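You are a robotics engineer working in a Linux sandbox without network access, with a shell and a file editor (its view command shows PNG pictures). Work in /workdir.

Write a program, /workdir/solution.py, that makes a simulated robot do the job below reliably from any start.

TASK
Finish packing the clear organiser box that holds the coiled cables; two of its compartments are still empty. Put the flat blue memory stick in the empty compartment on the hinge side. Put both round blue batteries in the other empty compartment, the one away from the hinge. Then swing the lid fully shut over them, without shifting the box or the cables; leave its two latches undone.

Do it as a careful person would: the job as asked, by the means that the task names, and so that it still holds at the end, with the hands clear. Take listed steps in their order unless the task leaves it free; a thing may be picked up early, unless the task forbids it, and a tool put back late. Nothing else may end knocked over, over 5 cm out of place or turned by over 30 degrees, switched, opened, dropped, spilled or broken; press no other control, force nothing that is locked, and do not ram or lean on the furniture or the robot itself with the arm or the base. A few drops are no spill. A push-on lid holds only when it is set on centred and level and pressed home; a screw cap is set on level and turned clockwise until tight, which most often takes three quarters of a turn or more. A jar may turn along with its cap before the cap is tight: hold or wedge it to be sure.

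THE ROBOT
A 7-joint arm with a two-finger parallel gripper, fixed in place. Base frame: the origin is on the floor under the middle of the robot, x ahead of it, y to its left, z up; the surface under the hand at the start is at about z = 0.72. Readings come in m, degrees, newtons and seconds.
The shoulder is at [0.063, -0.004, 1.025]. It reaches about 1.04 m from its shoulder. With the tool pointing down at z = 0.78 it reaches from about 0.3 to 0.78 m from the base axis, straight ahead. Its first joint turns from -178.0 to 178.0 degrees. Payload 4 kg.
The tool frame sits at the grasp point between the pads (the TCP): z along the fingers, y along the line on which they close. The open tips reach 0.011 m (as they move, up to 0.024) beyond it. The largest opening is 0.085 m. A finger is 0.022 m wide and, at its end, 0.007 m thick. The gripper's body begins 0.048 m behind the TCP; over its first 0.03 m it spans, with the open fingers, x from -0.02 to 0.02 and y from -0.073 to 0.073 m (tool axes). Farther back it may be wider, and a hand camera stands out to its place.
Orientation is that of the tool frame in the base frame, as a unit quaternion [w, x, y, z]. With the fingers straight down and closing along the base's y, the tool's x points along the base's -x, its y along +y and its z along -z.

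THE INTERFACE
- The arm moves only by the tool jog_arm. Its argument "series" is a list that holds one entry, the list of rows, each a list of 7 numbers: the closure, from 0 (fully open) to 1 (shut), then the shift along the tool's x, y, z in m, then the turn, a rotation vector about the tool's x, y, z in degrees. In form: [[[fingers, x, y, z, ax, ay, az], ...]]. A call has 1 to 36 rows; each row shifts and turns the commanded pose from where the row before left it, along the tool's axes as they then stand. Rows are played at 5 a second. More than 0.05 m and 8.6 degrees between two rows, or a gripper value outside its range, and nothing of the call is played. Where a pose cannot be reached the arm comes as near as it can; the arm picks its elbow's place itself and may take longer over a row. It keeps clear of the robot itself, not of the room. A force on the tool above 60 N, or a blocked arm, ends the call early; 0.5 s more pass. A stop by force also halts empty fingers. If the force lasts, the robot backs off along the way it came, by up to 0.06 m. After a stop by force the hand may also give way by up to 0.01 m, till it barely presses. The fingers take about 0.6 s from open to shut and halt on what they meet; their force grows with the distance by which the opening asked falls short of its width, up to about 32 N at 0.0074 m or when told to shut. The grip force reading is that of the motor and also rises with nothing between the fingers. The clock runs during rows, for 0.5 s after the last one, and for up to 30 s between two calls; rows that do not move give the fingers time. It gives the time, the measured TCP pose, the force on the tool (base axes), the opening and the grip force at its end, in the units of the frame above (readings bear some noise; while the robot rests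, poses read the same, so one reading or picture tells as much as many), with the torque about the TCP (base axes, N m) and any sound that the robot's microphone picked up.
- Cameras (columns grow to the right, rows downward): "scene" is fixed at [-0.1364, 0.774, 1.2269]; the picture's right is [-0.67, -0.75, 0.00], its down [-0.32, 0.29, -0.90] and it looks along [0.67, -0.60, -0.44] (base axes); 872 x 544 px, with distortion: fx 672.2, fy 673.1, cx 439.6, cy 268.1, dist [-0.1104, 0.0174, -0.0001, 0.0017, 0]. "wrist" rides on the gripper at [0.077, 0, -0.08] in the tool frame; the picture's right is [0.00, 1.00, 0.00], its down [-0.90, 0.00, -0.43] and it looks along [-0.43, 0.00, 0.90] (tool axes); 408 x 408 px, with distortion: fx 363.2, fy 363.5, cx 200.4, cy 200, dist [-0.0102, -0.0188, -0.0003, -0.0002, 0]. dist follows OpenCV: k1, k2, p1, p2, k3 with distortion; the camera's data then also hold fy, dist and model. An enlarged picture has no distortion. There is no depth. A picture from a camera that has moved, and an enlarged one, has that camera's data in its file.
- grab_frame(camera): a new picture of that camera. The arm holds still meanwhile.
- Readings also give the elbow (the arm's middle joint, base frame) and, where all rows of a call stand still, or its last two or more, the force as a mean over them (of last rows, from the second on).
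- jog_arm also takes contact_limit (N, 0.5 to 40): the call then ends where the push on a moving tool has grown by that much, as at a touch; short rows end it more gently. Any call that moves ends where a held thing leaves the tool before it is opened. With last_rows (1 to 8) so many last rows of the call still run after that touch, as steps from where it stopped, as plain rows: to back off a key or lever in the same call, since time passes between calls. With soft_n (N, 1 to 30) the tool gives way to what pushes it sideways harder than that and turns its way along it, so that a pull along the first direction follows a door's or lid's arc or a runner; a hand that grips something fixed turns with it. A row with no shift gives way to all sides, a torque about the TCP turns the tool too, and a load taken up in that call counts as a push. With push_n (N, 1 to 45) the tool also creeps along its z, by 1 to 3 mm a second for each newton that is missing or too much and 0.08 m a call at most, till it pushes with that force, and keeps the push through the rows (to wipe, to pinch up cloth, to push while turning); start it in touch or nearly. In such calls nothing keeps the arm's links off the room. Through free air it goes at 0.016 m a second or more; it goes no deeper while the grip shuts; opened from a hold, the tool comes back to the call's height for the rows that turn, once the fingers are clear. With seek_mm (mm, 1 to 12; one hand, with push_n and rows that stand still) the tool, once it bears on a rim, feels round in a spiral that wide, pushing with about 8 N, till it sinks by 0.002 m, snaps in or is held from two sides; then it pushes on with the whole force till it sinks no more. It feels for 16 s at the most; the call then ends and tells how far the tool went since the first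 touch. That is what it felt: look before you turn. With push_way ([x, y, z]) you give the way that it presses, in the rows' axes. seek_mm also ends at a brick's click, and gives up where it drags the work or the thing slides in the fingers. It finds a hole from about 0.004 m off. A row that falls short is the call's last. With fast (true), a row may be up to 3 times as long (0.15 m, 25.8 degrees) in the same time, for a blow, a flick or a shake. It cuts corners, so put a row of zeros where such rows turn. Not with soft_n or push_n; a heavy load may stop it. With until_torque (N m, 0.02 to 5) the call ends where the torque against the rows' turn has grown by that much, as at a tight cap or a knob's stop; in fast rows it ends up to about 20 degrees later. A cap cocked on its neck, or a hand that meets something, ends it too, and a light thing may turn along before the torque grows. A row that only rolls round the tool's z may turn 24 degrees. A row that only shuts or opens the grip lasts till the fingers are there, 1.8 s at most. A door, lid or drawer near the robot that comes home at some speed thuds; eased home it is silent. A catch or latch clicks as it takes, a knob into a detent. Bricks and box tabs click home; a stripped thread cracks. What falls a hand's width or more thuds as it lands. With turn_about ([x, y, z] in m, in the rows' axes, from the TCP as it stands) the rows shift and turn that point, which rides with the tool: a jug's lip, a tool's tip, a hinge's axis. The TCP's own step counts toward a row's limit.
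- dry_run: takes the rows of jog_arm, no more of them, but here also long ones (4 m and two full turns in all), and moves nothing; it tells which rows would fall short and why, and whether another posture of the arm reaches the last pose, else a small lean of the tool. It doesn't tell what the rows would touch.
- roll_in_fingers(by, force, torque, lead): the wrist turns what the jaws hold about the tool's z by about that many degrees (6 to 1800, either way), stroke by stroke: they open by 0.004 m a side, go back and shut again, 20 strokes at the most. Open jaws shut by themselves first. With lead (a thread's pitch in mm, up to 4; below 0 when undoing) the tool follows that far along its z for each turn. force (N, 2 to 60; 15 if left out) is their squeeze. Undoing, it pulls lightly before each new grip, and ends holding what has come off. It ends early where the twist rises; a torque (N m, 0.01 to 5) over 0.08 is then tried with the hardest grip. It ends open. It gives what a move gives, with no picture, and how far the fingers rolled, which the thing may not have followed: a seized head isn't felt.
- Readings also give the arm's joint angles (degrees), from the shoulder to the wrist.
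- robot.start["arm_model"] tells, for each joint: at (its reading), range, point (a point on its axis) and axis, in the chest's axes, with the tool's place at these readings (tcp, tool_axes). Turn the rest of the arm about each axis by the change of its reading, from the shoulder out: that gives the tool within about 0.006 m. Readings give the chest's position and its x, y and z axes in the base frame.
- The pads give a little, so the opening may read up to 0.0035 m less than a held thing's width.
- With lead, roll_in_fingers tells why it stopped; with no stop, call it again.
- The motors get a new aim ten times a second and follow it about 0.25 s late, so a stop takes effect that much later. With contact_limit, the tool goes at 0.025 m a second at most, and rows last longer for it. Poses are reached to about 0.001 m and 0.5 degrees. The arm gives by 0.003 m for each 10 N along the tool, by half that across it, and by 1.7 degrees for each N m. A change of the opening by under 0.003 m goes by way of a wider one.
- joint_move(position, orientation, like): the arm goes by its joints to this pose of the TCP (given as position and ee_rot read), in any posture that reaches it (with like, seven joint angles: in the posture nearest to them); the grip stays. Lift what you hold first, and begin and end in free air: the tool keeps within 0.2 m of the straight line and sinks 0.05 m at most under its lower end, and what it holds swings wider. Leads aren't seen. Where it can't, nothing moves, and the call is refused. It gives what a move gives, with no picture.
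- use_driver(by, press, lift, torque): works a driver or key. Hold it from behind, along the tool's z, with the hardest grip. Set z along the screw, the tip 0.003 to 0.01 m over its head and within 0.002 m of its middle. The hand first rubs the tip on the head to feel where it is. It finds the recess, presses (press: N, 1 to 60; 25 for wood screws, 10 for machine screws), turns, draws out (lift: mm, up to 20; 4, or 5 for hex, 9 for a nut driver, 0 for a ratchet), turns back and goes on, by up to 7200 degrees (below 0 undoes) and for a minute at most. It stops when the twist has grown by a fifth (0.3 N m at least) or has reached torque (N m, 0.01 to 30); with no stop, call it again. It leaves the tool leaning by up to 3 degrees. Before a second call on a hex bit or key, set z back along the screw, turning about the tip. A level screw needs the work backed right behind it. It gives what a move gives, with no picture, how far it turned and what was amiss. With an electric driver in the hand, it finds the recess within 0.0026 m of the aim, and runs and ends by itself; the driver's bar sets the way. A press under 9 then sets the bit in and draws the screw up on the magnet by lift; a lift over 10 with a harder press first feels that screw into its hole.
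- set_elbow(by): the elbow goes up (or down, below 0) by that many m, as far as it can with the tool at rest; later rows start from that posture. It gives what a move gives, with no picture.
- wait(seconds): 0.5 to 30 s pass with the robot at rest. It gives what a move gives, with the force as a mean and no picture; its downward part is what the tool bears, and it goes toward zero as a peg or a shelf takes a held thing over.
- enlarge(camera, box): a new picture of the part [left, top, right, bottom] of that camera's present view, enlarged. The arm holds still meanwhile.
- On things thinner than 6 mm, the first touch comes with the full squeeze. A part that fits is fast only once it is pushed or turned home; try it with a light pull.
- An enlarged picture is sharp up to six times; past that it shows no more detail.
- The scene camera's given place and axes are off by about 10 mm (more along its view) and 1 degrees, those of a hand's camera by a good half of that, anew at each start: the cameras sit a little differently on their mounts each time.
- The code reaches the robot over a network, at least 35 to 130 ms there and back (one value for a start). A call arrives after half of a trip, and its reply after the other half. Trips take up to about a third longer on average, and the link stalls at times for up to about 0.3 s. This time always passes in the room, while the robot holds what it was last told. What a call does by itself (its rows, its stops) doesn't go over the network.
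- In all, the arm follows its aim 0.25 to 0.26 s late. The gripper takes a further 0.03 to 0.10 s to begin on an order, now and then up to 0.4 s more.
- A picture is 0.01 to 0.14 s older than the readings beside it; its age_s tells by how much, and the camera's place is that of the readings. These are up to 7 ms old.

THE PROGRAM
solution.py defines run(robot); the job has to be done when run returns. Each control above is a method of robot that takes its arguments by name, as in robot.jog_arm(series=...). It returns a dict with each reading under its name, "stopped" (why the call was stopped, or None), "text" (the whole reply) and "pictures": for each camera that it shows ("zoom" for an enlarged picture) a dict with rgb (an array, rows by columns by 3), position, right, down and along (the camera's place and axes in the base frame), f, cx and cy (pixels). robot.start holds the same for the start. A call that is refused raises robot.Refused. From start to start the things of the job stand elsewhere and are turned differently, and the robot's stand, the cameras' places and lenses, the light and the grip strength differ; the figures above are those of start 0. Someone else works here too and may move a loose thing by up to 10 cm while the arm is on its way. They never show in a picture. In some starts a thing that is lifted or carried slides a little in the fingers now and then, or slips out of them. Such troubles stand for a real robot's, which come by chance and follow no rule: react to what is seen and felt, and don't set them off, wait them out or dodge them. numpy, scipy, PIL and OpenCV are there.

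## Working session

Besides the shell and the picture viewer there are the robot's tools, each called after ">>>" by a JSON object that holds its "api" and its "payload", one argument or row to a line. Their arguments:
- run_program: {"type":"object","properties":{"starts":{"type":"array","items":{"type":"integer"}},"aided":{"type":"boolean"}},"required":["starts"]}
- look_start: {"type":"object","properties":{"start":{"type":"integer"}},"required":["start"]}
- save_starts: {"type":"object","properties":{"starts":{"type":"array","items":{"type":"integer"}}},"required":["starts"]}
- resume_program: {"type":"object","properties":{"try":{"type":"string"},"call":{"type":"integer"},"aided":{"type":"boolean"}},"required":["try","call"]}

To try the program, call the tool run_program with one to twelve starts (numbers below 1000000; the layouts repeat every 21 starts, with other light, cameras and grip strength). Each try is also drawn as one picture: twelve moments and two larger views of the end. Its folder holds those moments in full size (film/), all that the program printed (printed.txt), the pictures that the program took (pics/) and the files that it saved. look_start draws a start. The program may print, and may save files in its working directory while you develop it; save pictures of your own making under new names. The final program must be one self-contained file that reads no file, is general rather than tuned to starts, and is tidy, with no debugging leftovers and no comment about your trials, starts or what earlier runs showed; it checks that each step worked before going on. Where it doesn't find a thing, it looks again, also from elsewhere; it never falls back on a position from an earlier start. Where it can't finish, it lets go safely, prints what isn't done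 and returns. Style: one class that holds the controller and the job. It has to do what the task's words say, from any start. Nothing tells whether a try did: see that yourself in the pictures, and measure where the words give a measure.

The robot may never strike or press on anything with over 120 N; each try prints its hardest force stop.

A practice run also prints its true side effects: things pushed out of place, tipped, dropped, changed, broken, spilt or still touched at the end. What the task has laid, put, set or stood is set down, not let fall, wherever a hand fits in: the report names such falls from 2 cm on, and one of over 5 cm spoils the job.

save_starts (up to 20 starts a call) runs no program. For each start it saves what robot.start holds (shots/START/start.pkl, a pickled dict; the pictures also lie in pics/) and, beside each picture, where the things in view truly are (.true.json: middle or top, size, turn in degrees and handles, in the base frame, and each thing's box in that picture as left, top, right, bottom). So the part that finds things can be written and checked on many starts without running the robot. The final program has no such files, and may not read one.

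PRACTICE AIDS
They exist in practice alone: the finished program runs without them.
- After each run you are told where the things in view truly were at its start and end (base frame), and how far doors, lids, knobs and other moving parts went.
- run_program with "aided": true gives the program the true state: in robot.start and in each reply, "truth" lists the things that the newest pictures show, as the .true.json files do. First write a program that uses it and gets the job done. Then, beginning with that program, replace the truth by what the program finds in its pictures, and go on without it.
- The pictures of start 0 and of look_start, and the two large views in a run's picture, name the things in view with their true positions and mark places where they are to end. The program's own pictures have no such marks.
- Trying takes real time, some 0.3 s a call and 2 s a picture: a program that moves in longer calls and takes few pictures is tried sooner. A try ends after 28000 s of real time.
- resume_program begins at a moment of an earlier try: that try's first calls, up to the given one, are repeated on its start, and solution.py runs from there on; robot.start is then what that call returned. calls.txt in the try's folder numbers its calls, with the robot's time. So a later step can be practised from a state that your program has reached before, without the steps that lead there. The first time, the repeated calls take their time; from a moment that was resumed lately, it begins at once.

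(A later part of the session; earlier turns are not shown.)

```bash
cd /workdir && sed -n 400,760p dev/main.py
```

```text
    def find_lid(self, pics, box):
        """How clearly the outline of a raised lid shows at the box's hinge side, and at what angle."""
        angles = np.arange(66.0, 140.0)
        outline = np.array([(x, 0.001 - LID_LENGTH, 0.001) for x in np.linspace(-0.09, 0.09, 30)]
                           + [(x, -y, 0.001) for x in (-RIM_X, RIM_X) for y in np.linspace(0.02, 0.12, 25)])
        points = apply(self.lid_frame(box, angles), outline)
        total, count = 0, 0
        for pic in pics:
            ridge = cv2.morphologyEx(cv2.GaussianBlur(self.shade(pic), (0, 0), 0.8), cv2.MORPH_TOPHAT, np.ones((9, 9)))
            values, seen = self.sample(pic, np.tanh(ridge / 0.12), points)
            total, count = total + (values * seen).sum(1), count + seen.sum(1)
        score = total / (count + 20)
        return float(score.max() - np.median(score)), float(angles[np.argmax(score)])

    def empty_column(self, pics):
        """The middle of the pair of compartments with the plainest floors."""
        cells = np.array([[(x, y, 0.008) for y in ROWS.values()] for x in COLUMNS])
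        points = apply(self.box, cells[:, :, None, None] + self.grid(0.018, 0.001))
        busy = np.median([self.sample(pic, self.shade(pic), points)[0].std((2, 3)) for pic in pics], 0)
        return COLUMNS[int(np.argmin(busy.sum(1)))]

    def measure_box(self, guess, overview):
        """Looks at a supposed box from all round; calibrates the camera on it and finds its hinge side."""
        pics, guesses = [], []
        views = [(0, 22), (60, 5), (130, 12), (-60, 12), (-130, 0)]
        for roll, lean in views:
            self.fly(self.viewpoint(guess[:3, 3] + [0, 0, 0.02], 0.315, roll, lean))
            pic = self.picture((20, 20, 388, 388))
            yaw = np.degrees(np.arctan2(guess[1, 0], guess[0, 0]))
            if not pics:
                score, found = self.match_box(pic, guess[:3, 3], 0.22, yaw + np.arange(-6, 7, 2), (-0.01, 0, 0.01), 0.002)
                if score < 0.68:
                    return False
                guess, yaw = raised(found, self.table - found[2, 3]), np.degrees(np.arctan2(found[1, 0], found[0, 0]))
            score, found = self.match_box(pic, guess[:3, 3], 0.14, yaw + np.arange(-2, 3), np.arange(-0.024, 0.025, 0.006), 0.001)
            if score > 0.75:
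                pics.append(pic)
                guesses.append(found)
        if len(pics) < 4:
            return False
        box, lines = self.fit_box(pics, guesses, True)
        if len(lines) < 80 * len(pics):
            return False
        sides = [box, box @ pose(yaw=180)]
        lids = [self.find_lid(pics + overview, side) for side in sides]
        side = int(lids[1] > lids[0])
        self.box, self.lid, self.table = sides[side], lids[side][1], box[2, 3]
        if self.column is None:
            self.column = self.empty_column(pics)
        if self.look_down(apply(self.box, np.array([self.column * 0.8, -0.015, 0])), 0.185):
            pics.append(self.picture((20, 20, 388, 388)))
            self.box, _ = self.fit_box(pics, [self.box] * len(pics), True)
            self.table = self.box[2, 3]
        return True

    def survey(self, radii=(0.58,)):
        """Yields pictures of the table from high up, beginning where blue things show to the scene camera."""
        self.grip(1)
        self.note_spots(dict(self.robot.grab_frame(camera="scene")["pictures"]["scene"], fixed=True))
        seen = np.mean(self.spots, 0) if self.spots else self.tool[:3, 3]
        middle = np.degrees(np.arctan2(*(seen - self.shoulder)[1::-1]))
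        for radius, offset in itertools.product(radii, (0, 30, 60, -30, -60, 90, -90)):
            if abs(middle + offset) < 112:
                target = apply(pose([*self.shoulder[:2], self.table], middle + offset), np.array([radius, 0, 0]))
                self.fly(self.viewpoint(target, 0.53, 0, 25.5))
                pic = self.picture()
                self.note_spots(pic)
                yield target, pic

    def find_box(self):
        for target, pic in self.survey((0.58, 0.45, 0.68)):
            score, guess = self.match_box(pic, target, 0.36, np.arange(-90, 90, 2.5), (0,), 0.002)
            if score > 0.62 and self.measure_box(guess, [pic]):
                return
        raise Trouble("the box was not found")

    # ------------------------------------------------------------------ finding the blue things

    @staticmethod
    def surface(kind, blue_only=False):
        """Points on a thing, or on its blue part, in the thing's frame."""
        shape = SHAPES[kind]
        ring = np.column_stack([np.cos(np.arange(16) * np.pi / 8), np.sin(np.arange(16) * np.pi / 8)])
        ring = np.sign(ring.round(6)) * (np.array([shape.width, shape.height]) / 2 - shape.bevel) + ring * shape.bevel
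        tail, neck, tip = -shape.length / 2, shape.length / 2 - shape.metal, shape.length / 2
        if kind == "stick":
            slices = [(tail, 0.7), (tail + 0.0027, 1), (neck - 0.0027, 1), (neck, 0.7), (tip, 0.7)]
        else:
            slices = [(tail + 0.0003, 1), (neck, 1), (tip, 1)]
        return np.array([(x, *point * size) for x, size in slices[:len(slices) - blue_only] for point in ring])

    @staticmethod
    def blue(pic):
        """Where the picture is clearly bluer than the table."""
        red, _, blue = cv2.split(cv2.GaussianBlur(pic["rgb"].astype(np.float32), (0, 0), 0.8))
        red = red * np.percentile((blue + 1) / (red + 1), 30)
        return (blue - red) / (blue + red + 12) > (0.3 if pic.get("fixed") else 0.2)

    @staticmethod
    def blobs(mask, pixel):
        """Outlines of the patches in a mask, largest first; pixel is the size of one pixel in metres."""
        def kernel(size):
            return np.ones((round(size / pixel) | 1,) * 2, np.uint8)

        mask = cv2.morphologyEx(mask.astype(np.uint8), cv2.MORPH_OPEN, kernel(0.001))
        count, labels = cv2.connectedComponents(cv2.dilate(mask, kernel(0.003)))
        labels = labels * mask
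        sizes = np.bincount(labels.ravel(), minlength=count) * pixel ** 2
        return [cv2.convexHull(np.argwhere(labels == label)[:, ::-1].astype(np.float32))[:, 0]
                for label in np.argsort(-sizes) if label and sizes[label] > 8e-5]

    def patches(self, pic, within=True):
        """The blue patches of about a thing's size: their outlines, middles on the table and areas."""
        found = []
        for outline in self.blobs(self.blue(pic) & within, (self.camera(pic)[0][2] - self.table) / pic["f"]):
            flat = self.on_plane(pic, outline, self.table + 0.007)
            area = cv2.contourArea(flat[:, :2].astype(np.float32))
            if 1.5e-4 < area < 3e-3:
                found.append((outline, (flat.max(0) + flat.min(0)) / 2, area))
        return found

    def note_spots(self, pic):
        for _, place, _ in self.patches(pic):
            if 0.25 < np.hypot(*(place - self.shoulder)[:2]) < 0.95:
                self.spots = [spot for spot in self.spots if np.linalg.norm(spot - place) > 0.022] + [place]

    def outline_errors(self, pic, outline, kind, frame):
        """How far the blue part of a thing at this pose overshoots the outline, all round."""
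        eye, body = apply(np.linalg.inv(frame), self.camera(pic)[0]), self.surface(kind, True)
        if kind == "battery":
            body = apply(pose(roll=np.degrees(np.arctan2(eye[2], eye[1]))), body[body[:, 1] > -1e-6])
        model = self.project(pic, apply(frame, body))
        return ((model @ DIRECTIONS).max(0) - (outline @ DIRECTIONS).max(0)) * np.linalg.norm(eye) / pic["f"]

    def fit_thing(self, views, kind, start, spread, offset=0.0):
        """Fits a thing to its outlines; spread is how far x, y, z, yaw and pitch may stray from the start."""
        def unpack(state):
            values = state * spread
            return start @ pose(values[:3], values[3], values[4])

        def misfit(state):
            return np.concatenate([self.outline_errors(*view, kind, unpack(state)) - offset for view in views])

        state = least_squares(lambda state: np.r_[softened(misfit(state) / 0.0005) / 2, state], np.zeros(5)).x
        return unpack(state), float(np.sqrt(np.mean(misfit(state) ** 2)))

    def metal_shows(self, pic, kind, frame):
        """How strongly a bright strip shows where a thing at this pose has its metal end."""
        neck = SHAPES[kind].length / 2 - SHAPES[kind].metal
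        x, y = np.meshgrid(np.linspace(neck + 0.002, neck + 0.009, 20), np.linspace(-0.0095, 0.0095, 48))
        values, _ = self.sample(pic, self.shade(pic), apply(frame, np.stack([x, y, np.full_like(x, 0.002)], -1)))
        profile = gaussian_filter1d(values.reshape(48, 4, 5).mean(2), 1, 0)
        ground = np.maximum(np.minimum.accumulate(profile), np.minimum.accumulate(profile[::-1])[::-1])
        return (profile - ground)[8:40].mean()

    def identify(self, views):
        """The thing that the outlines in two pictures belong to, or None."""
        fits = []
        for kind, shape in SHAPES.items():
            flat = self.on_plane(*views[0], self.table + shape.height / 2)
            middle, sides, yaw = cv2.minAreaRect((flat[:, :2] * 1000).astype(np.float32))
            start = pose([*np.divide(middle, 1000), flat[0, 2]], yaw + 90 * (sides[1] > sides[0])) @ pose((shape.metal / 2, 0, 0))
            frame, misfit = self.fit_thing(views, kind, start, np.array([0.02, 0.02, 0.0003, 30, 0.3]))
            if misfit > 0.0012:
                propped, rest = self.fit_thing(views, kind, start, np.array([0.02, 0.02, 0.01, 30, 6]))
                if rest < 0.6 * misfit and propped[2, 3] > start[2, 3] + 0.005:
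                    frame, misfit = propped, rest + 0.0003
            turned = frame @ pose((-shape.metal, 0, 0), 180)
            frame = max(frame, turned, key=lambda option: sum(self.metal_shows(pic, kind, option) for pic, _ in views))
            fits.append((misfit, Thing(kind, frame)))
        misfit, thing = min(fits, key=lambda fit: fit[0])
        return thing if misfit < 0.002 else None

    def stereo(self, target, reach):
        """Two close-ups of the target from places along the hinge's direction, and the last wide picture."""
        pics = []
        points = target + self.grid(reach * 1.01, reach * 0.5).reshape(-1, 3)
        for index in range(2):
            if index:
                away = self.box[:3, 0] * np.sign((target - self.camera(wide)[0]) @ self.box[:3, 0])
                self.follow([shifted(self.tool, 0.07 * away)], rest=2)
            wide = self.picture()
            pics.append(self.close_up(wide, points))
        return pics, wide

    def inspect(self, spot):
        """Looks closely at the blue thing nearest to a spot; gives it and a wide picture round it."""
        self.grip(1)
        for _ in range(3):
            inward = self.box[:3, 0] * np.sign((self.shoulder - spot) @ self.box[:3, 0])
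            if not self.look_down(spot - 0.035 * inward):
                break
            wide = self.picture()
            self.note_spots(wide)
            places = [place for _, place, _ in self.patches(wide) if not self.is_packed(place)]
            if not places:
                break
            previous, spot = spot, min(places, key=lambda place: np.linalg.norm(place - spot))
            if np.linalg.norm(spot - previous) > 0.025:
                continue
            pics, wide = self.stereo(spot, 0.04)
            views = [(pic, min(patches, key=lambda patch: np.linalg.norm(patch[1] - spot))[0])
                     for pic in pics if (patches := self.patches(pic))]
            thing = self.identify(views) if len(views) == 2 else None
            if thing:
                return thing, wide
        return None, None

    def is_packed(self, place):
        return any(np.linalg.norm((thing.pose[:3, 3] - place)[:2]) < 0.02 for things in self.packed.values() for thing in things)

    def seek(self, kind):
        """Finds a thing of this kind that is not packed yet."""
        others = []

        def nearby():
            while (spots := [spot for spot in self.spots if not self.is_packed(spot)
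                             and all(np.linalg.norm((spot - other)[:2]) > 0.022 for other in others)]):
                spot = min(spots, key=lambda spot: np.linalg.norm(spot - self.tool[:3, 3]))
                self.spots = [other for other in self.spots if other is not spot]
                thing, wide = self.inspect(spot)
                if thing and thing.kind == kind:
                    return thing, wide
                others.extend([spot, thing.pose[:3, 3]] if thing else [spot])
            return None

        found = nearby()
        for radii in ((0.58,), (0.7, 0.42)):
            if found is None:
                others.clear()
                found = next(filter(None, (nearby() for _ in self.survey(radii))), None)
        if found is None:
            raise Trouble(f"no further {kind} was found")
        return found

    def take_stock(self):
        """Looks into the two compartments and notes what lies properly in each."""
        self.grip(1)
        for attempt in range(2):
            target = apply(self.box, np.array([self.column, 0, 0.008]))
            self.look_down(target - 0.035 * self.box[:3, 0])
            pics, wide = self.stereo(target, 0.062)
            if self.refresh_box(wide):
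                break
            if attempt or not self.measure_box(self.box, []):
                self.find_box()
        self.note_spots(wide)
        for kind, row in ROWS.items():
            cell = apply(self.box, self.corners((self.column - CELL_X - 0.002, row - CELL_Y - 0.001, 0.008),
                                                (self.column + CELL_X + 0.002, row + CELL_Y + 0.001, 0.008)))
            first, second = (self.patches(pic, self.region(pic, cell)) for pic in pics)
            self.packed[kind] = []
            for outline, place, area in first if second else []:
                twin = min(second, key=lambda patch: np.linalg.norm(patch[1] - place))
                if kind == "battery" and min(area, twin[2]) > 9.5e-4:
                    self.packed[kind] += [Thing(kind, pose(place))] * 2
                    continue
                thing = self.identify([(pics[0], outline), (pics[1], twin[0])])
                if thing and thing.kind == kind and apply(thing.pose, self.surface(kind))[:, 2].max() < self.table + RIM_Z:
                    self.packed[kind].append(thing)

    # ------------------------------------------------------------------ clearances

    @staticmethod
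    def tip(width):
        """How far the fingertips reach beyond the TCP at this opening."""
        return np.sqrt(0.0575 ** 2 - (width / 2 - 0.0057) ** 2) - 0.0332

    def hand(self, width):
        """Points on the outside of the hand at this opening, in the tool's frame."""
        half, tip = width / 2, self.tip(width)
        pad = [(0.011, half, 0), (0.011, half + 0.0065, 0), (0.011, half + 0.0065, 0.037), (0.014, half + 0.012, 0.04),
               (0.0175, half + 0.013, 0.062), (0.02, 0.022, 0.115)]
        back = [(0, half + 0.0065, 0), (0.009, half + 0.0115, 0.0065), (0.009, half + 0.013, 0.01), (0.009, half + 0.013, 0.037),
                (0.009, half + 0.03, 0.045), (0.007, 0.066, 0.092), (0.012, 0.042, 0.11)]
        points = [point for chain in (pad, back) for a, b in zip(chain, chain[1:])
                  for point in np.linspace(a, b, 2 + int(np.linalg.norm(np.subtract(a, b)) / 0.008))[:-1]]
        fingers = [(x * i, y * j, tip - height) for x, y, height in points for i in (-1, 1) for j in (-1, 1)]
        body = [(radius * np.cos(a), radius * np.sin(a), z) for radius, z in ((0.038, -0.094), (0.04, -0.14), (0.047, -0.2))
                for a in np.arange(16) * np.pi / 8]
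        block = self.corners((-0.054, -0.018, -0.126), (-0.033, 0.018, -0.084))
        camera = [(x, y, z) for x, z in ((0.087, -0.085), (0.097, -0.107), (0.064, -0.096), (0.05, -0.105)) for y in (-0.013, 0.013)]
        bracket = self.corners((0.04, -0.046, -0.164), (0.079, 0.046, -0.141))
        return np.vstack([fingers, body, block, camera, bracket])

    @staticmethod
    def distance(*excess):
        """Signed distance to a block, from how far a point lies beyond its faces along each axis."""
        return np.sqrt(sum(np.maximum(part, 0) ** 2 for part in excess)) + np.minimum(np.maximum.reduce(excess), 0)

    def gaps(self, points):
        """Distances of points to the box's walls and cables, and to its lid."""
        x, y, z = np.moveaxis(apply(np.linalg.inv(self.box), points), -1, 0)
        outside = np.maximum(np.abs(x) - RIM_X, np.abs(y) - RIM_Y) - 0.0015
        inside = np.minimum(CELL_X - np.abs(x - self.column), CELL_Y - np.abs(np.abs(y) - ROWS["stick"]))
        walls = self.distance(np.maximum(outside, inside), z - RIM_Z)
        cables = self.distance(np.maximum(outside + 0.003, CELL_X + 0.003 - np.abs(x - self.column)), z - RIM_Z - 0.008)
        x, y, z = np.moveaxis(apply(np.linalg.inv(self.lid_frame(self.box, self.lid)), points), -1, 0)
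        length = (LID_LENGTH + LATCH_LENGTH) / 2
        lid = self.distance(np.abs(x) - RIM_X - 0.0015, np.abs(y + length) - length,
                            np.abs(z - LID_THICKNESS / 2) - LID_THICKNESS / 2 - 0.001)
        return np.minimum(walls, cables), lid

    def crowding(self, points):
        walls, lid = self.gaps(points)
        return shortfall(walls, 0.0045, 0.002) + shortfall(lid, 0.011, 0.004)

    def gap_to(self, thing, points):
        shape = SHAPES[thing.kind]
        x, y, z = np.moveaxis(apply(np.linalg.inv(thing.pose), points), -1, 0)
        return self.distance(np.abs(x) - shape.length / 2, np.hypot(y, z) - shape.width / 2)

    def clutter(self, pic, thing):
        """A cost for hand points near what lies round a thing: low things of colour, and tall bright bedding."""
        rgb, cell, reach = cv2.blur(pic["rgb"].astype(np.float32), (3, 3)), 0.002, 0.16
        middle = np.array([*thing.pose[:2, 3], self.table])
        plane = middle + self.grid(reach, cell)
        wood = np.median(self.sample(pic, rgb[..., 2].copy(), middle + self.grid(0.045, cell))[0])
        bright = rgb[..., 2] > 1.9 * wood + 10
        box = np.vstack([apply(self.box, self.corners((-0.105, -0.07, 0), (0.105, 0.075, RIM_Z))),
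                         apply(self.lid_frame(self.box, self.lid), self.corners((-0.105, -0.15, 0), (0.105, 0, 0.008)))])
        bright &= ~self.region(pic, box)
        small = bright | self.blue(pic) | (rgb[..., 0] > 2 * rgb[..., 1] + 10)
        small &= ~self.region(pic, apply(thing.pose, self.surface(thing.kind) * (1.12, 1.3, 1)))
        low, seen = self.sample(pic, small.astype(np.float32), plane + [0, 0, 0.009])
        free = cv2.distanceTransform(((low < 0.5) | ~seen).astype(np.uint8), cv2.DIST_L2, 5).clip(0, 100) * cell
        tall, _ = self.sample(pic, bright.astype(np.float32), plane + [0, 0, 0.055])
        tall = cv2.morphologyEx((tall > 0.5).astype(np.uint8), cv2.MORPH_OPEN, np.ones((15, 15), np.uint8))
        depth = cv2.distanceTransform(cv2.dilate(tall, np.ones((7, 7), np.uint8)), cv2.DIST_L2, 5).clip(0, 100) * cell
        bedding = np.where(depth > 0, np.minimum(0.06 + 0.9 * depth, 0.19), -1)

        def cost(points):
            local = points - middle
            where = np.moveaxis((local[..., 1::-1] + reach) / cell, -1, 0)
            gaps = self.distance(map_coordinates(free, where, order=1, mode="nearest"), local[..., 2] - 0.02)
            heads = local[..., 2] - map_coordinates(bedding, where, order=0, mode="nearest")
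            return np.minimum(shortfall(gaps, 0.005, 0.004), 2) + np.tanh(shortfall(heads, 0.012, 0.03)) * 2

        return cost

    # ------------------------------------------------------------------ planning

    def plan_release(self, kind, in_hand, start):
        """The cost and the tool's pose of the best way to lay a thing, held like this, in its compartment."""
        shape, row = SHAPES[kind], ROWS[kind]
        body = apply(in_hand, self.surface(kind))
        hand = self.hand(shape.width + 0.004)
        rest = self.box[2, 3] + FLOOR_Z

        def rate(states):
            x, y, rise, yaw, pitch, roll = states.T
            tools = self.box @ pose(np.column_stack([self.column + x, row + y, 0 * x]), yaw, pitch, roll) @ np.linalg.inv(in_hand)
            points = apply(tools, np.vstack([body, hand]))
            lift = rest - points[..., 2].min(1) + np.abs(rise)
            points[..., 2] += lift[:, None]
            tools[:, 2, 3] += lift
            drop = points[:, :len(body), 2].mean(1) - rest - shape.height / 2
            cost = self.crowding(points[:, :len(body)]) + self.crowding(points[:, len(body):]) + (drop / 0.008) ** 2
            cost += self.strain(tools) + (pitch / 30) ** 2 + (roll / 60) ** 2 + (1 - tools[:, :3, 0] @ start[:3, 0]) / 10
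            for other in self.packed[kind]:
```

```bash
cd /workdir && sed -n 760,1090p dev/main.py
```

```text
            for other in self.packed[kind]:
                beside = apply(np.linalg.inv(other.pose) @ tools @ in_hand, np.array([[-0.025, 0, 0], [0.025, 0, 0]]))[..., 1]
                cost += shortfall(self.gap_to(other, points), 0.001, 0.0015)
                cost += shortfall(beside * np.sign(beside.sum(1, keepdims=True) + 1e-9), 0.009, 0.003)
            if kind == "battery" and not self.packed[kind]:
                cost += (0.012 - y) / 0.003
            return cost, tools

        yaws = (40, -40, 140, -140) if kind == "stick" else (0, 180)
        starts = [(0, y, rise) for y in (-0.007, 0.007) for rise in (0.002, 0.014)] if self.packed[kind] else [(0, 0, 0)]
        states = np.array([(*start, yaw, 0, 0) for yaw in yaws for start in starts], float)
        moves = np.vstack([np.zeros(6), np.eye(6), -np.eye(6)]) * (0.003, 0.003, 0.003, 6, 6, 6)
        for scale in (1, 1, 1, 1, 0.5, 0.5, 0.5, 0.5, 0.25, 0.25, 0.25, 0.12, 0.12):
            trials = states[:, None] + moves * scale
            cost = rate(trials.reshape(-1, 6))[0].reshape(len(states), -1)
            states = trials[np.arange(len(states)), cost.argmin(1)]
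            states = states[cost.min(1) < cost.min() * 3 + 10]
        cost, tools = rate(states)
        return float(cost.min()), tools[np.argmin(cost)]

    def plan_grasps(self, thing, wide):
        """Ways to pick a thing up, best first: the tool's pose, the opening, and the pose of the release."""
        shape, clutter = SHAPES[thing.kind], self.clutter(wide, thing)
        level = thing.pose.copy()
        if level[2, 3] - self.table < shape.height / 2 + 0.006:
            level = pose([*level[:2, 3], min(level[2, 3], self.table + shape.height / 2 + 0.002)],
                         np.degrees(np.arctan2(level[1, 0], level[0, 0])))
        rolls = (0,) if thing.kind == "stick" else (0, -12, 12, -24, 24)
        openings = shape.width + np.array([0.013, 0.008])
        options = []
        for yaw, lean, along in itertools.product((0, 180), (0, -12, 12, -22, 22, -30, 30), (-0.007, 0, 0.007)):
            picks = []
            for roll, opening in itertools.product(rolls, openings):
                tool = pose((along, 0, 0), roll=roll) @ hand_pose(yaw=yaw, lean=lean) @ pose((0, 0, -self.tip(shape.width)))
                lowest = apply(tool, self.hand(shape.width))[:, 2].min() + shape.height / 2
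                tool = level @ tool @ pose((0, 0, lowest / -tool[2, 2]))
                points = apply(tool, self.hand(opening))
                cost = (self.crowding(points) + clutter(points) + self.strain(tool) + self.strain(raised(tool, 0.04))
                        + (lean / 40) ** 2 + (roll / 18) ** 2 + (along / 0.016) ** 2 + 0.3 * (opening < openings[0]))
                picks.append((float(cost), tool, opening))
            options.append(min(picks, key=lambda pick: pick[0]))
        plans = []
        for cost, tool, opening in sorted(options, key=lambda option: option[0]):
            if cost > 40 or len(plans) >= 12 and cost > min(plan[0] for plan in plans):
                break
            more, release = self.plan_release(thing.kind, self.gripped(tool, level), tool)
            plans.append((cost + more, tool, opening, release))
        return [plan[1:] for plan in sorted(plans, key=lambda plan: plan[0])]

    @staticmethod
    def gripped(tool, frame):
        """The pose in the hand that a thing takes when the fingers shut on it."""
        local = np.linalg.inv(tool) @ frame
        along = local[:3, 0] * (1, 0, 1) / np.hypot(local[0, 0], local[2, 0])
        across = np.array([0, np.sign(local[1, 1]), 0])
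        local[:3, :3], local[1, 3] = np.column_stack([along, across, np.cross(along, across)]), 0
        return local

    def hovering(self, tool, kind, in_hand):
        """The pose over this one at which the hand and what it holds clear the rim."""
        lowest = apply(tool, np.vstack([apply(in_hand, self.surface(kind)), self.hand(SHAPES[kind].width)]))[:, 2].min()
        return raised(tool, max(self.table + RIM_Z + 0.015 - lowest, 0.02))

    def route(self, start, goal, kind, in_hand):
        """A low way from pose to pose for the hand with a thing in it, round the lid and beside the cables."""
        points = np.vstack([apply(in_hand, self.surface(kind)), self.hand(SHAPES[kind].width)])
        height = max(start[2, 3], goal[2, 3])
        ring = [apply(self.box, np.array([x, y, height - self.table])) for x in (-0.2, self.column, 0.2)
                for y in (-0.16, -0.03, 0.05, 0.19) if x != self.column or abs(y) > 0.1]
        way = goal[:3, 3] - start[:3, 3]
        early = start[:3, 3] + way * min(0.1 / max(np.linalg.norm(way), 1e-6), 0.5)

        def leg(first, last):
            poses = self.sweep(first, last, 0.02, 6.0)
            walls, lid = self.gaps(apply(poses, points))
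            x, y, z = apply(np.linalg.inv(self.box), (poses @ in_hand)[:, :3, 3]).T
            astray = ((np.abs(x) < RIM_X) & (np.abs(y) < RIM_Y)
                      & ((np.abs(x - self.column) > CELL_X + 0.003) | (np.abs(y - ROWS[kind]) > CELL_Y)))
            risk = shortfall(walls, 0.008, 0.003) + shortfall(lid, 0.012, 0.003) + self.strain(poses) / 3
            return risk.max() + 0.02 * len(poses) + 0.3 * astray.sum() + 8 * max(z.max() - 0.07, 0), list(poses)

        def stops(frame, places):
            return [shifted(frame, place - frame[:3, 3]) for place in places]

        firsts = stops(start, [start[:3, 3], early, *ring]) + [self.cruising(start)]
        lasts = stops(goal, [goal[:3, 3], *ring]) + [self.cruising(goal)]
        outs = [leg(start, stop) for stop in firsts]
        ins = [leg(stop, goal) for stop in lasts]
        far = np.linalg.norm(way) > 0.2
        best = (np.inf, None)
        for i, j in sorted(itertools.product(range(len(outs)), range(len(ins))), key=lambda at: outs[at[0]][0] + ins[at[1]][0]):
            cost = outs[i][0] + ins[j][0] + 0.5 * (far and i == 0)
            if cost < best[0]:
                more, middle = leg(firsts[i], lasts[j])
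                best = min(best, (cost + more, outs[i][1] + middle + ins[j][1]), key=lambda option: option[0])
        return best[1]

    # ------------------------------------------------------------------ picking and placing

    def outline_near(self, pic, mask, kind, frame):
        """The outline of the largest blue patch about a thing that is expected at this pose."""
        near = self.region(pic, apply(frame, self.surface(kind) * (1.7, 1.8, 1.8)))
        outlines = self.blobs(mask & near, np.linalg.norm(frame[:3, 3] - self.camera(pic)[0]) / pic["f"])
        return outlines[0] if outlines else None

    def pick(self, thing, wide, avoid):
        """Picks a thing up; tells whether it is held. Grasps that met something are added to avoid."""
        kind, shape = thing.kind, SHAPES[thing.kind]
        for grasp, opening, release in self.plan_grasps(thing, wide):
            if any(angle_between(grasp, other) < 15 and np.linalg.norm((grasp - other)[:3, 3]) < 0.02 for other in avoid):
                continue
            in_hand = self.gripped(grasp, thing.pose)
            lifted, hover = self.hovering(grasp, kind, in_hand), self.hovering(release, kind, in_hand)
            if self.reachable([*self.flight(grasp), lifted, *self.route(lifted, hover, kind, in_hand)[::2], hover, release]):
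                break
        else:
            raise Trouble(f"the {kind} lies where the hand cannot take it")
        self.grip(opening)
        self.fly(raised(grasp, 0.1))
        if self.lower(raised(grasp, 0.03), 0.008, 5.0):
            avoid.append(grasp)
            return False
        pic = self.picture()
        outline = self.outline_near(pic, self.blue(pic), kind, thing.pose)
        if outline is None:
            return False
        frame, misfit = self.fit_thing([(pic, outline)], kind, thing.pose, np.array([0.01, 0.01, 0.001, 10, 1]))
        if misfit > 0.0015 or np.linalg.norm((frame - thing.pose)[:3, 3]) > 0.006 or angle_between(frame, thing.pose) > 8:
            return False
        self.settle(raised(grasp, 0.03))
        if not self.lower(raised(grasp, 0.005), 0.003):
            self.lower(raised(grasp, -0.003), 0.001)
        if self.tool[2, 3] > grasp[2, 3] + 0.004:
            avoid.append(grasp)
            return False
        self.follow([raised(self.tool, 0.0007)])
        self.grip(0)
        width = self.reading["grip_width"]
        if not shape.width - 0.005 < width < shape.width + 0.002:
            self.grip(opening)
            return False
        pic, frame = self.picture(), self.tool @ self.gripped(self.tool, thing.pose)
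        outline, offset = self.outline_near(pic, self.blue(pic), kind, frame), 0.0
        if outline is not None:
            frame, _ = self.fit_thing([(pic, outline)], kind, frame, np.array([0.0004, 0.0001, 0.0002, 0.1, 0.3]))
            offset = self.outline_errors(pic, outline, kind, frame).clip(-0.003, 0.003)
        self.held = Hold(kind, np.linalg.inv(self.tool) @ frame, width, offset)
        self.follow([self.hovering(self.tool, kind, self.held.pose)], 0.008)
        return self.holding()

    def holding(self):
        if self.held and self.reading["grip_width"] < self.held.width - 0.005:
            self.spots.append(np.array([*self.tool[:2, 3], self.table + 0.007]))
            self.held = None
        return self.held is not None

    def check_hold(self):
        """Measures how the thing sits in the fingers now; gives the last picture taken for it."""
        kind, mask = self.held.kind, True
        for step in ((0, 0, 0), (0, -0.02, 0.005), (0.02, 0, 0.015)):
            self.follow([shifted(self.tool, self.box[:3, :3] @ step)], 0.01, rest=1)
            if not self.holding():
                return None
            pic, frame = self.picture(), self.tool @ self.held.pose
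            mask = mask & self.blue(pic)
            outline = self.outline_near(pic, mask, kind, frame)
            if outline is not None:
                frame, misfit = self.fit_thing([(pic, outline)], kind, frame, np.array([0.01, 0.001, 0.004, 1, 10]), self.held.offset)
                if misfit < 0.0005:
                    break
        if outline is not None and misfit < 0.0015:
            self.held = self.held._replace(pose=np.linalg.inv(self.tool) @ frame)
        return pic

    def place(self):
        """Carries the held thing to its compartment and lays it there; tells whether it was let go there."""
        kind = self.held.kind
        for _ in range(6):
            _, release = self.plan_release(kind, self.held.pose, self.tool)
            hover = self.hovering(release, kind, self.held.pose)
            if not self.follow(self.route(self.tool, hover, kind, self.held.pose), 0.025, 7.0) and self.holding():
                raise Trouble("the arm was stopped on its way: " + self.reading["stopped"])
            pic = self.check_hold() if self.holding() else None
            if pic is None:
                return False
            self.box_in_place(pic)
            _, release = self.plan_release(kind, self.held.pose, self.tool)
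            hover = self.hovering(release, kind, self.held.pose)
            if angle_between(hover, self.tool) > 20:
                continue
            self.follow([hover], 0.008, 4.0, rest=1)
            self.settle(hover)
            touched = self.lower(raised(release, 0.006)) or self.lower(raised(release, 0.0018), 0.001)
            if not self.holding():
                return False
            if self.tool[2, 3] < release[2, 3] + 0.005:
                if touched:
                    self.follow([raised(self.tool, 0.002)])
                self.held = None
                self.grip(SHAPES[kind].width + 0.004)
                self.follow([raised(self.tool, 0.03)], 0.004)
                return True
            self.follow([hover], 0.005)
        raise Trouble(f"the {kind} does not go into its compartment")

    def pack(self, kind, count):
        avoid = []
        for _ in range(8):
            if len(self.packed[kind]) >= count:
                return
            if self.pick(*self.seek(kind), avoid):
                self.place()
                self.withdraw()
                self.take_stock()
            else:
                self.withdraw()
        if len(self.packed[kind]) < count:
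            raise Trouble(f"the {kind} could not be packed")

    def withdraw(self):
        self.follow([raised(self.tool, 0.03)], 0.01)
        self.follow([self.cruising(self.tool)], 0.025)

    # ------------------------------------------------------------------ the lid

    def lid_path(self, side, tilt, lean, gap):
        """Poses that bring the lid down with its free edge between the fingers.

        The edge rests on the lower finger, which lies as flat as the arm allows and keeps drawing back
        from the hinge, so that it does not wedge the box away.
        """
        ahead, slant = 14, np.radians(lean)
        angles = np.r_[np.arange(self.lid - ahead, 20, -3.0), np.arange(18, 2.9, -1.5)]
        depths = np.interp(angles, (3, 18, 55), (0.003, 0.017, min(0.031, 0.036 * np.cos(slant))))
        edges = apply(self.lid_frame(pose(), angles), np.array([[0, -LID_LENGTH, 0]]))[:, 0]
        frames = self.box @ pose(edges, roll=np.minimum(90 - ahead - angles, tilt))
        tool = pose((0, gap / 2, 0.011 * abs(np.sin(slant)))) @ hand_pose(yaw=side, lean=lean) @ pose((0, 0, -self.tip(gap)))
        tool[0, 3] = 0.03 * tool[0, 2]
        return frames @ pose(depths[:, None] * (0, 0, -1)) @ tool

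    def look_at_lid(self):
        """Tells whether the lid still stands up, and notes its angle."""
        self.grip(1)
        pics = []
        for x in (0.06, -0.06):
            self.look_down(apply(self.box, np.array([x, -0.03, 0])), 0.45)
            pics.append(self.picture())
        score, angle = self.find_lid(pics, self.box)
        if score > 0.38:
            self.lid = angle
        return score > 0.38

    def swing_lid(self):
        gap, options = 0.046, []
        for side, tilt, lean in itertools.product((0, 180), (60, 50, 40, 30, 20), (0, -16, 16, -32, 32)):
            path = self.lid_path(side, tilt, lean, gap)
            options.append((self.strain(path).max() + (60 - tilt) / 10 + (lean / 40) ** 2, path))
        for _, path in sorted(options, key=lambda option: option[0]):
            above = shifted(path[0], -0.055 * self.lid_frame(self.box, self.lid)[:3, 1])
            away = shifted(path[-1], self.box[:3, :3] @ (0, -0.014, 0))
            if self.reachable([*self.flight(above), *path[::2], away]):
                break
        else:
            raise Trouble("the arm cannot follow the lid")
        self.grip(gap)
        self.fly(above)
        self.settle(above)
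        if self.follow([path[0]], 0.004, contact_limit=3.0):
            self.follow(path[:-8])
            self.follow(path[-8:], 0.002)
            self.follow([away], 0.0015)
            self.follow([shifted(away, self.box[:3, :3] @ (0, -0.015, 0.01))], 0.01)
        self.withdraw()

    def press_lid(self):
        """Presses lightly on the front of the lid; tells whether it lies on the rim."""
        options = self.box @ hand_pose((0, -0.045, RIM_Z + LID_THICKNESS + self.tip(0) + 0.001), np.arange(0, 360, 90))
        shut = options[np.argmin(self.strain(options))]
        self.grip(0.002)
        self.fly(raised(shut, 0.04))
        touched = self.lower(raised(shut, 0.008), 0.004, 6.0) or self.lower(raised(shut, -0.005), 0.001, 6.0)
        height = self.tool[2, 3] - shut[2, 3]
        self.follow([raised(self.tool, 0.01)], 0.002)
        self.withdraw()
        return touched and height < 0.003

    def shut_lid(self):
        self.look_at_lid()
        for _ in range(3):
            self.swing_lid()
            if not self.look_at_lid() and self.press_lid():
                return
        raise Trouble("the lid is not fully shut")

    # ------------------------------------------------------------------ the job

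    def let_go(self):
        """Sets down whatever is held, beside the box, and takes the hand clear."""
        if self.holding():
            beside = apply(self.box, np.array([np.copysign(0.17, self.column), -0.05, 0]))
            over = self.hovering(self.tool, self.held.kind, self.held.pose)
            self.follow([over, shifted(over, (beside - over[:3, 3]) * (1, 1, 0))], 0.01, contact_limit=5.0)
            self.lower(raised(self.tool, self.table - self.tool[2, 3]), 0.003)
            self.grip(self.held.width + 0.008)
        self.withdraw()

    def run(self):
        steps = [("finding the box", self.find_box),
                 ("packing the memory stick", lambda: self.pack("stick", 1)),
                 ("packing the first battery", lambda: self.pack("battery", 1)),
                 ("packing the second battery", lambda: self.pack("battery", 2)),
                 ("shutting the lid", self.shut_lid)]
        for index, (_, step) in enumerate(steps):
            try:
                step()
            except (Trouble, self.robot.Refused) as trouble:
                print(f"Stopped: {trouble}. Not done: {', '.join(name for name, _ in steps[index:])}.")
                self.let_go()
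                return
        print("The stick and both batteries are packed and the lid is shut.")


def run(robot):
    Packer(robot).run()
```

```bash
cd /workdir && cat dev/wrap.py dev/mk.sh dev/res.sh dev/brief.sh dev/lg.py dev/hand.py dev/lay.py dev/slides.py; ls runs dev
```

```text
# ---------------- debug wrapper
import pickle, time, traceback
class Spy:
    def __init__(s, robot, log):
        s.now = []; s.r = robot; s.log = log; s.Refused = robot.Refused; s.start = robot.start; s.n = 0; s.truth = {}
    def __getattr__(s, name):
        f = getattr(s.r, name)
        def g(**k):
            o = f(**k); s.n += 1
            if 'truth' in o: s.now = o['truth']
            s.log.append((s.n, name, {a: b for a, b in k.items()}, o))
            for t in o.get('truth', []):
                if t['name'] in ('clear organiser box', 'marker pen'):
                    v = (t['centre'], t['yaw']); w = s.truth.get(t['name'], v); s.truth[t['name']] = v
                    if v != w: s.say('MOVED', t['name'], w, v)
            extra = [l for l in o['text'].split('\n') if 'sound' in l.lower() or 'heard' in l.lower() or 'thud' in l or 'click' in l]
            if extra: s.say('SOUND', extra)
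            if name == 'dry_run' and 'fall short' in o['text']: s.say('dry', o['text'][:160])
            if name == 'joint_move': s.say('JOINT_MOVE')
            if o.get('stopped') and 'as much as was asked' not in o['stopped']: s.say('STOP', o['stopped'][:150])
            return o
        return g
    def say(s, *a): s.lines.append(f'[{s.n}] ' + ' '.join(str(x) for x in a))
def mm(v): return np.round(np.asarray(v) * 1e3, 1).tolist()
def ang(f): return [round(float(a), 1) for a in Rotation.from_matrix(f[:3, :3]).as_euler('ZYX', degrees=True)]
class Debug(Packer):
    def say(s, *a): s.robot.say(*a)
    def inbox(s, f): g = np.linalg.inv(s.box) @ f; return mm(g[:3, 3]), ang(g)
    def snap(s, tag): s.robot.log.append((s.robot.n, 'state', tag, {k: v for k, v in s.__dict__.items() if k not in ('robot',)} | {'packed': {k: [tuple(t) for t in v] for k, v in s.packed.items()}, 'held': s.held and tuple(s.held)}))
    def measure_box(s, *a):
        r = super().measure_box(*a); s.say('measure_box', r, r and (mm(s.box[:3, 3]), ang(s.box), s.lid, s.column, mm(s.mount))); s.snap('box'); return r
    def find_lid(s, *a):
        r = super().find_lid(*a); s.say('lid', np.round(r, 2)); return r
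    def picture(s, *a):
        p = super().picture(*a); s.robot.log[-1][3]['pictures'] = {'p': p}; return p
    def fit_box(s, pics, guesses, cal):
        b, l = super().fit_box(pics, guesses, cal); d = np.linalg.inv(guesses[0]) @ b
        s.say('  fit_box', len(pics), mm(d[:3, 3]), ang(d)[0], [int((l[:, 3] == a).sum()) for a in (0, 1)], mm(s.mount) if cal else ''); return b, l
    def fit_thing(s, views, kind, start, spread, offset=0.0):
        f, m = super().fit_thing(views, kind, start, spread, offset); d = np.linalg.inv(start) @ f
        if len(views) == 1 or m < 0.0012: s.say('  fit', len(views), kind, mm(d[:3, 3]), ang(d)[:2], 'misfit', mm(m))
        return f, m
    def inspect(s, spot):
        r = super().inspect(spot); s.say('inspect', mm(spot[:2]), r[0] and (r[0].kind, mm(r[0].pose[:3, 3]), ang(r[0].pose))); return r
    def take_stock(s):
        super().take_stock(); s.say('STOCK', {k: [s.inbox(t.pose) for t in v] for k, v in s.packed.items()}); s.snap('stock')
    def plan_grasps(s, thing, wide):
        s.quiet = True; t = time.time(); r = super().plan_grasps(thing, wide); s.quiet = False
        if r: g = np.linalg.inv(thing.pose) @ r[0][0]; s.say('grasp', mm(g[:3, 3]), ang(g), mm(r[0][1]), 'n', len(r), 't', round(time.time() - t, 1))
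        return r
    def truly(s, kind):
        T = [t for t in getattr(s.robot, 'now', []) if t['name'] == {'stick': 'usb stick', 'battery': 'aa battery'}[kind]]
        if not T or not s.held: return ''
        t = min(T, key=lambda t: np.linalg.norm(t['centre'] - s.tool[:3, 3])); f = s.tool @ s.held.pose
        return f"true-est {mm((t['centre'] - f[:3, 3]) @ f[:3, :3])} tilt {t.get('tilt')} est {np.degrees(np.arcsin(f[2, 0])):.0f}"
    def plan_release(s, kind, in_hand, *a):
        c, tool = super().plan_release(kind, in_hand, *a)
        if not getattr(s, 'quiet', 0):
            w, l = s.gaps(apply(tool, s.hand(SHAPES[kind].width + 0.004))); b = s.gaps(apply(tool @ in_hand, s.surface(kind)))[0]
            s.say('release', round(c, 2), s.inbox(tool @ in_hand), 'tool', s.inbox(tool)[1], 'gaps', mm([w.min(), l.min(), b.min()]), s.truly(kind)); s.rel = tool
        return c, tool
    def pick(s, *a):
        s.snap('pick'); r = super().pick(*a); s.say('PICK', r, s.reading['grip_width'], s.reading['joint angles'], 't', s.reading['clock']); s.snap('picked'); return r
    def place(s):
        r = super().place(); s.say('PLACE', r, s.reading['joint angles']); s.snap('placed'); return r
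    def lower(s, goal, *a):
        r = super().lower(goal, *a); s.say('  lower', r, mm((s.tool - goal)[:3, 3]), s.reading['grip_width']); return r
    def press_lid(s):
        r = super().press_lid(); s.say('PRESS', r); return r
    def swing_lid(s):
        s.snap('swing'); super().swing_lid(); s.say('SWUNG', s.reading['joint angles'])
def run(robot):
    log = []; spy = Spy(robot, log); spy.lines = []
    try:
        job = Debug(spy); globals().get('custom', Debug.run)(job)
    except Exception:
        spy.say(traceback.format_exc()); print('CRASH')
    finally:
        open('dbg.txt', 'w').write('\n'.join(spy.lines) + '\n'); pickle.dump(log, open('log.pkl', 'wb'))
#!/bin/bash
cd /workdir; cat dev/main.py dev/wrap.py "$@" > solution.py; python3 -m py_compile solution.py
#!/bin/bash
# res.sh RUNDIR N 'python code using job'
cd /workdir; cat > /tmp/extra.py <<EOF
def custom(job):
    L = pickle.load(open('/workdir/runs/$1/log.pkl', 'rb'))
    st = [d for m, name, t, d in L if name == 'state' and m <= $2][-1]
    job.__dict__.update({k: v for k, v in st.items() if k not in ('tool', 'reading')})
    job.packed = {k: [Thing(*t) for t in v] for k, v in st['packed'].items()}
    job.held = st['held'] and Hold(*st['held'])
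    job.take(job.robot.wait(seconds=0.5))
    $3
_init = Packer.__init__
def _safe(self, robot):
    first = pickle.load(open('/workdir/shots/3/start.pkl', 'rb')); keep = robot.start
    robot.start = {**first, **{k: v for k, v in keep.items() if k != 'pictures'}}; _init(self, robot)
Packer.__init__ = _safe
EOF
dev/mk.sh /tmp/extra.py
#!/bin/bash
# brief.sh RUNPREFIX
for d in /workdir/runs/$1*; do echo "== $(basename $d)"; grep -vE "lower False|fit 2|fit_box|inspect .*\('|SWUNG|^\[[0-9]*\] grasp|PLACE True|PICK True" $d/dbg.txt | sed -e 's/, /,/g' -e 's/-0\.0\b/0/g' -e 's/\b0\.0\b/0/g' | cut -c1-${2:-170}; done
import pickle,sys,numpy as np,cv2,glob
sys.path.insert(0,'/workdir/dev')
import main as M
from main import *
def load(run):
    f=sorted(glob.glob(f'/workdir/runs/{run}*/log.pkl'))[-1]
    return pickle.load(open(f,'rb'))
def pics(L): return {n:list(o['pictures'].values())[0] for n,name,a,o in L if name in('grab_frame','enlarge')}
def gam(a,g=0.6): return (255*(a/255.)**g).astype('uint8')
def state(L,n,tag=None):
    st=[(m,t,d) for m,name,t,d in L if name=='state' and m<=n and (tag is None or t==tag)][-1][2]
    p=Packer.__new__(Packer); p.__dict__.update(st)
    p.packed={k:[Thing(*t) for t in v] for k,v in st['packed'].items()}
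    if st['held']: p.held=Hold(*st['held'])
    return p
def sheet(ims,name,cols=4,size=None):
    if size: ims=[cv2.resize(i,(size,size*i.shape[0]//i.shape[1])) for i in ims]
    h=max(i.shape[0] for i in ims); w=max(i.shape[1] for i in ims); cols=min(cols,len(ims)); rows=-(-len(ims)//cols)
    S=np.zeros((h*rows,w*cols,3),'uint8')
    for k,i in enumerate(ims): S[k//cols*h:k//cols*h+i.shape[0],k%cols*w:k%cols*w+i.shape[1]]=i
    cv2.imwrite(f'/workdir/v/{name}.png',S[...,::-1])
def lab(im,t): im=np.ascontiguousarray(im); cv2.putText(im,str(t),(4,16),0,0.55,(255,255,0),1); return im
if __name__=='__main__':
    L=load(sys.argv[1]); P=pics(L)
    ns=[int(a) for a in sys.argv[2:]]
    if not ns: print(list(P))
    else: sheet([lab(gam(P[n]['rgb']),n) for n in ns],'s')
import sys; sys.path.insert(0,'/workdir/dev')
from ov import *
L=load(sys.argv[1]);P=pics(L);ims=[]
for n in map(int,sys.argv[2:]):
    p=state(L,n); t,w=toolat(L,n)
    im=cv2.resize(gam(P[n]['rgb'],.5),None,fx=2,fy=2,interpolation=cv2.INTER_CUBIC)
    m=cv2.resize(p.blue(P[n]).astype('u1'),None,fx=2,fy=2,interpolation=0)
    cv2.drawContours(im,cv2.findContours(m,cv2.RETR_LIST,cv2.CHAIN_APPROX_NONE)[0],-1,(255,0,255),1)
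    ims.append(lab(im[280:760,250:570].copy(),n))
sheet(ims,'s',5)
import sys,json,glob; sys.path.insert(0,'/workdir/dev')
from lg import *
class R: pass
def layout(i):
    st=pickle.load(open(f'/workdir/shots/{i}/start.pkl','rb')); r=R(); r.start=st; p=Packer(r)
    T=sum((json.load(open(f)) if isinstance(json.load(open(f)),list) else json.load(open(f))['things'] for f in glob.glob(f'/workdir/shots/{i}/pics/*.true.json')),[])
    c=[t for t in T if 'back right comp' in t['name']][0]
    p.box=pose([*c['top'][:2],.72],c['yaw'])@pose((-.0668,-.0314,0)); p.lid=88.; p.column=.0668
    return p,T
import sys,glob; sys.path.insert(0,'/workdir/dev')
from ov import *
for f in sorted(sum((glob.glob(f'/workdir/runs/{r}*/log.pkl') for r in sys.argv[1:]),[])):
    L=pickle.load(open(f,'rb')); ref=None; out=[]
    for n,name,a,o in L:
        if name!='jog_arm' or 'truth' not in o: continue
        p=Packer.__new__(Packer); p.take(o); t=p.tool
        shut=a['series'][0][-1][0]>.99
        T=[x for x in o['truth'] if x['name'] in('usb stick','aa battery')]
        if not shut or not T:
            if ref is not None: out.append(f"({k} {o['clock']-t0:.0f}s)")
            ref=None; continue
        x=min(T,key=lambda x:np.linalg.norm(x['centre']-t[:3,3])); v=np.array(x['centre']-t[:3,3])@t[:3,:3]*1e3
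        if ref is None:
            if o['grip_width']>.005: ref=v; k=x['name'][:3]; t0=o['clock']
            continue
        if o['grip_width']<.005: out.append(f"[{n} LOST {k} after {o['clock']-t0:.0f}s at {x['centre']} tilt {x.get('tilt')}]"); ref=None; continue
        if np.abs(v-ref).max()>2: out.append(f"[{n} slide {k} {(v-ref).round(1)} tilt {x.get('tilt')} w {o['grip_width']} after {o['clock']-t0:.0f}s]"); ref=v
    print(f.split('/')[-2],*out)
dev:
G.pkl
base.py
brief.sh
data.py
e1.py
e2.py
e3.py
e4.py
e5.py
e6.py
hand.py
lay.py
lg.py
main.py
mk.sh
ov.py
res.sh
slides.py
t1.py
t2.py
t3.py
t4.py
tr.py
vis.py
vis2.py
wrap.py

runs:
002_start20
003_start3
004_start3
005_start0
005_start1
005_start10
005_start2
005_start3
005_start4
005_start5
005_start6
005_start7
005_start8
005_start9
006_start18
007_start15
008_start15
009_start3
010_start3
011_start3
012_start3
013_start3
014_start3
015_start3
016_start0
016_start1
016_start2
016_start4
016_start5
016_start8
017_start8
```

```bash
cd /workdir; for r in 016_start0 016_start2 016_start8; do echo $r; grep -nE "STOCK|SWUNG|PRESS|lid|MOVED|SOUND" runs/$r/dbg.txt | tail -14 | cut -c1-200; done
```

```text
016_start0
2:[14] lid [ 0.49 88.  ]
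3:[14] lid [ 0.11 67.  ]
19:[53] MOVED clear organiser box ([0.342, 0.525, 0.733], -45.0) ([0.342, 0.524, 0.733], -45.0)
25:[67] STOCK {'stick': [([64.9, 32.6, 5.0], [49.5, -0.0, 0.0])], 'battery': []}
47:[117] STOCK {'stick': [([65.1, 32.3, 5.4], [49.5, -0.0, 0.0])], 'battery': [([65.2, -26.0, 8.0], [-26.4, -0.0, 0.0])]}
72:[186] STOCK {'stick': [([64.6, 32.1, 4.6], [49.5, 0.0, 0.0])], 'battery': [([64.8, -33.8, 7.0], [45.1, 0.0, 0.0]), ([64.8, -33.8, 7.0], [45.1, 0.0, 0.0])]}
73:[191] lid [ 0.44 89.  ]
74:[197] MOVED clear organiser box ([0.342, 0.524, 0.733], -45.0) ([0.343, 0.525, 0.733], -45.0)
75:[198] MOVED clear organiser box ([0.343, 0.525, 0.733], -45.0) ([0.344, 0.527, 0.733], -45.0)
76:[198] SOUND ['heard: thud']
77:[202] SWUNG [91.1, 27.0, 12.8, 104.7, 38.4, 40.0, 22.5]
78:[207] lid [ 0.17 77.  ]
82:[217] PRESS True
016_start2
2:[16] lid [ 0.45 88.  ]
3:[16] lid [ 0.11 74.  ]
28:[82] STOCK {'stick': [([65.8, 31.8, 4.7], [46.3, -0.0, -0.0])], 'battery': []}
52:[130] MOVED clear organiser box ([0.513, 0.402, 0.733], -90.0) ([0.514, 0.402, 0.733], -90.0)
57:[140] STOCK {'stick': [([66.0, 32.0, 4.9], [46.3, -0.0, -0.0])], 'battery': [([63.3, -26.2, 7.5], [-1.4, -0.0, -0.0])]}
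81:[194] STOCK {'stick': [([66.2, 32.1, 4.9], [46.5, -0.0, 0.0])], 'battery': [([65.7, -48.7, 7.4], [-176.3, 0.0, 0.0]), ([63.6, -23.3, 7.5], [2.2, -0.0, 0.0])]}
82:[199] lid [ 0.47 88.  ]
83:[207] MOVED clear organiser box ([0.514, 0.402, 0.733], -90.0) ([0.514, 0.401, 0.733], -90.0)
84:[208] MOVED clear organiser box ([0.514, 0.401, 0.733], -90.0) ([0.515, 0.401, 0.733], -90.0)
85:[208] SOUND ['heard: thud']
86:[212] SWUNG [78.4, 30.2, 16.8, 104.6, 47.5, 37.9, -10.8]
87:[217] lid [ 0.17 77.  ]
89:[223] MOVED clear organiser box ([0.515, 0.401, 0.733], -90.0) ([0.516, 0.402, 0.733], -90.0)
92:[227] PRESS True
016_start8
2:[16] lid [ 0.59 88.  ]
3:[16] lid [7.0e-02 7.2e+01]
26:[70] STOCK {'stick': [([67.9, 28.7, 4.8], [-47.9, -0.0, 0.0])], 'battery': []}
48:[120] STOCK {'stick': [([67.7, 28.4, 4.5], [-48.0, 0.0, 0.0])], 'battery': [([72.8, -27.8, 7.1], [-14.1, 0.0, -0.0])]}
84:[193] STOCK {'stick': [([68.2, 28.7, 5.0], [-48.0, 0.0, 0.0])], 'battery': [([72.9, -33.3, 7.4], [0.3, 0.0, 0.0]), ([72.9, -33.3, 7.4], [0.3, 0.0, 0.0])]}
85:[198] lid [ 0.6 88. ]
86:[205] MOVED clear organiser box ([0.2, 0.526, 0.733], 0.0) ([0.2, 0.529, 0.733], 0.0)
87:[206] MOVED clear organiser box ([0.2, 0.529, 0.733], 0.0) ([0.2, 0.53, 0.733], 0.0)
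88:[206] SOUND ['heard: thud']
89:[210] SWUNG [29.2, 24.5, -30.7, 113.9, -32.7, 32.3, -25.6]
90:[215] lid [ 0.19 77.  ]
93:[225] PRESS True
```

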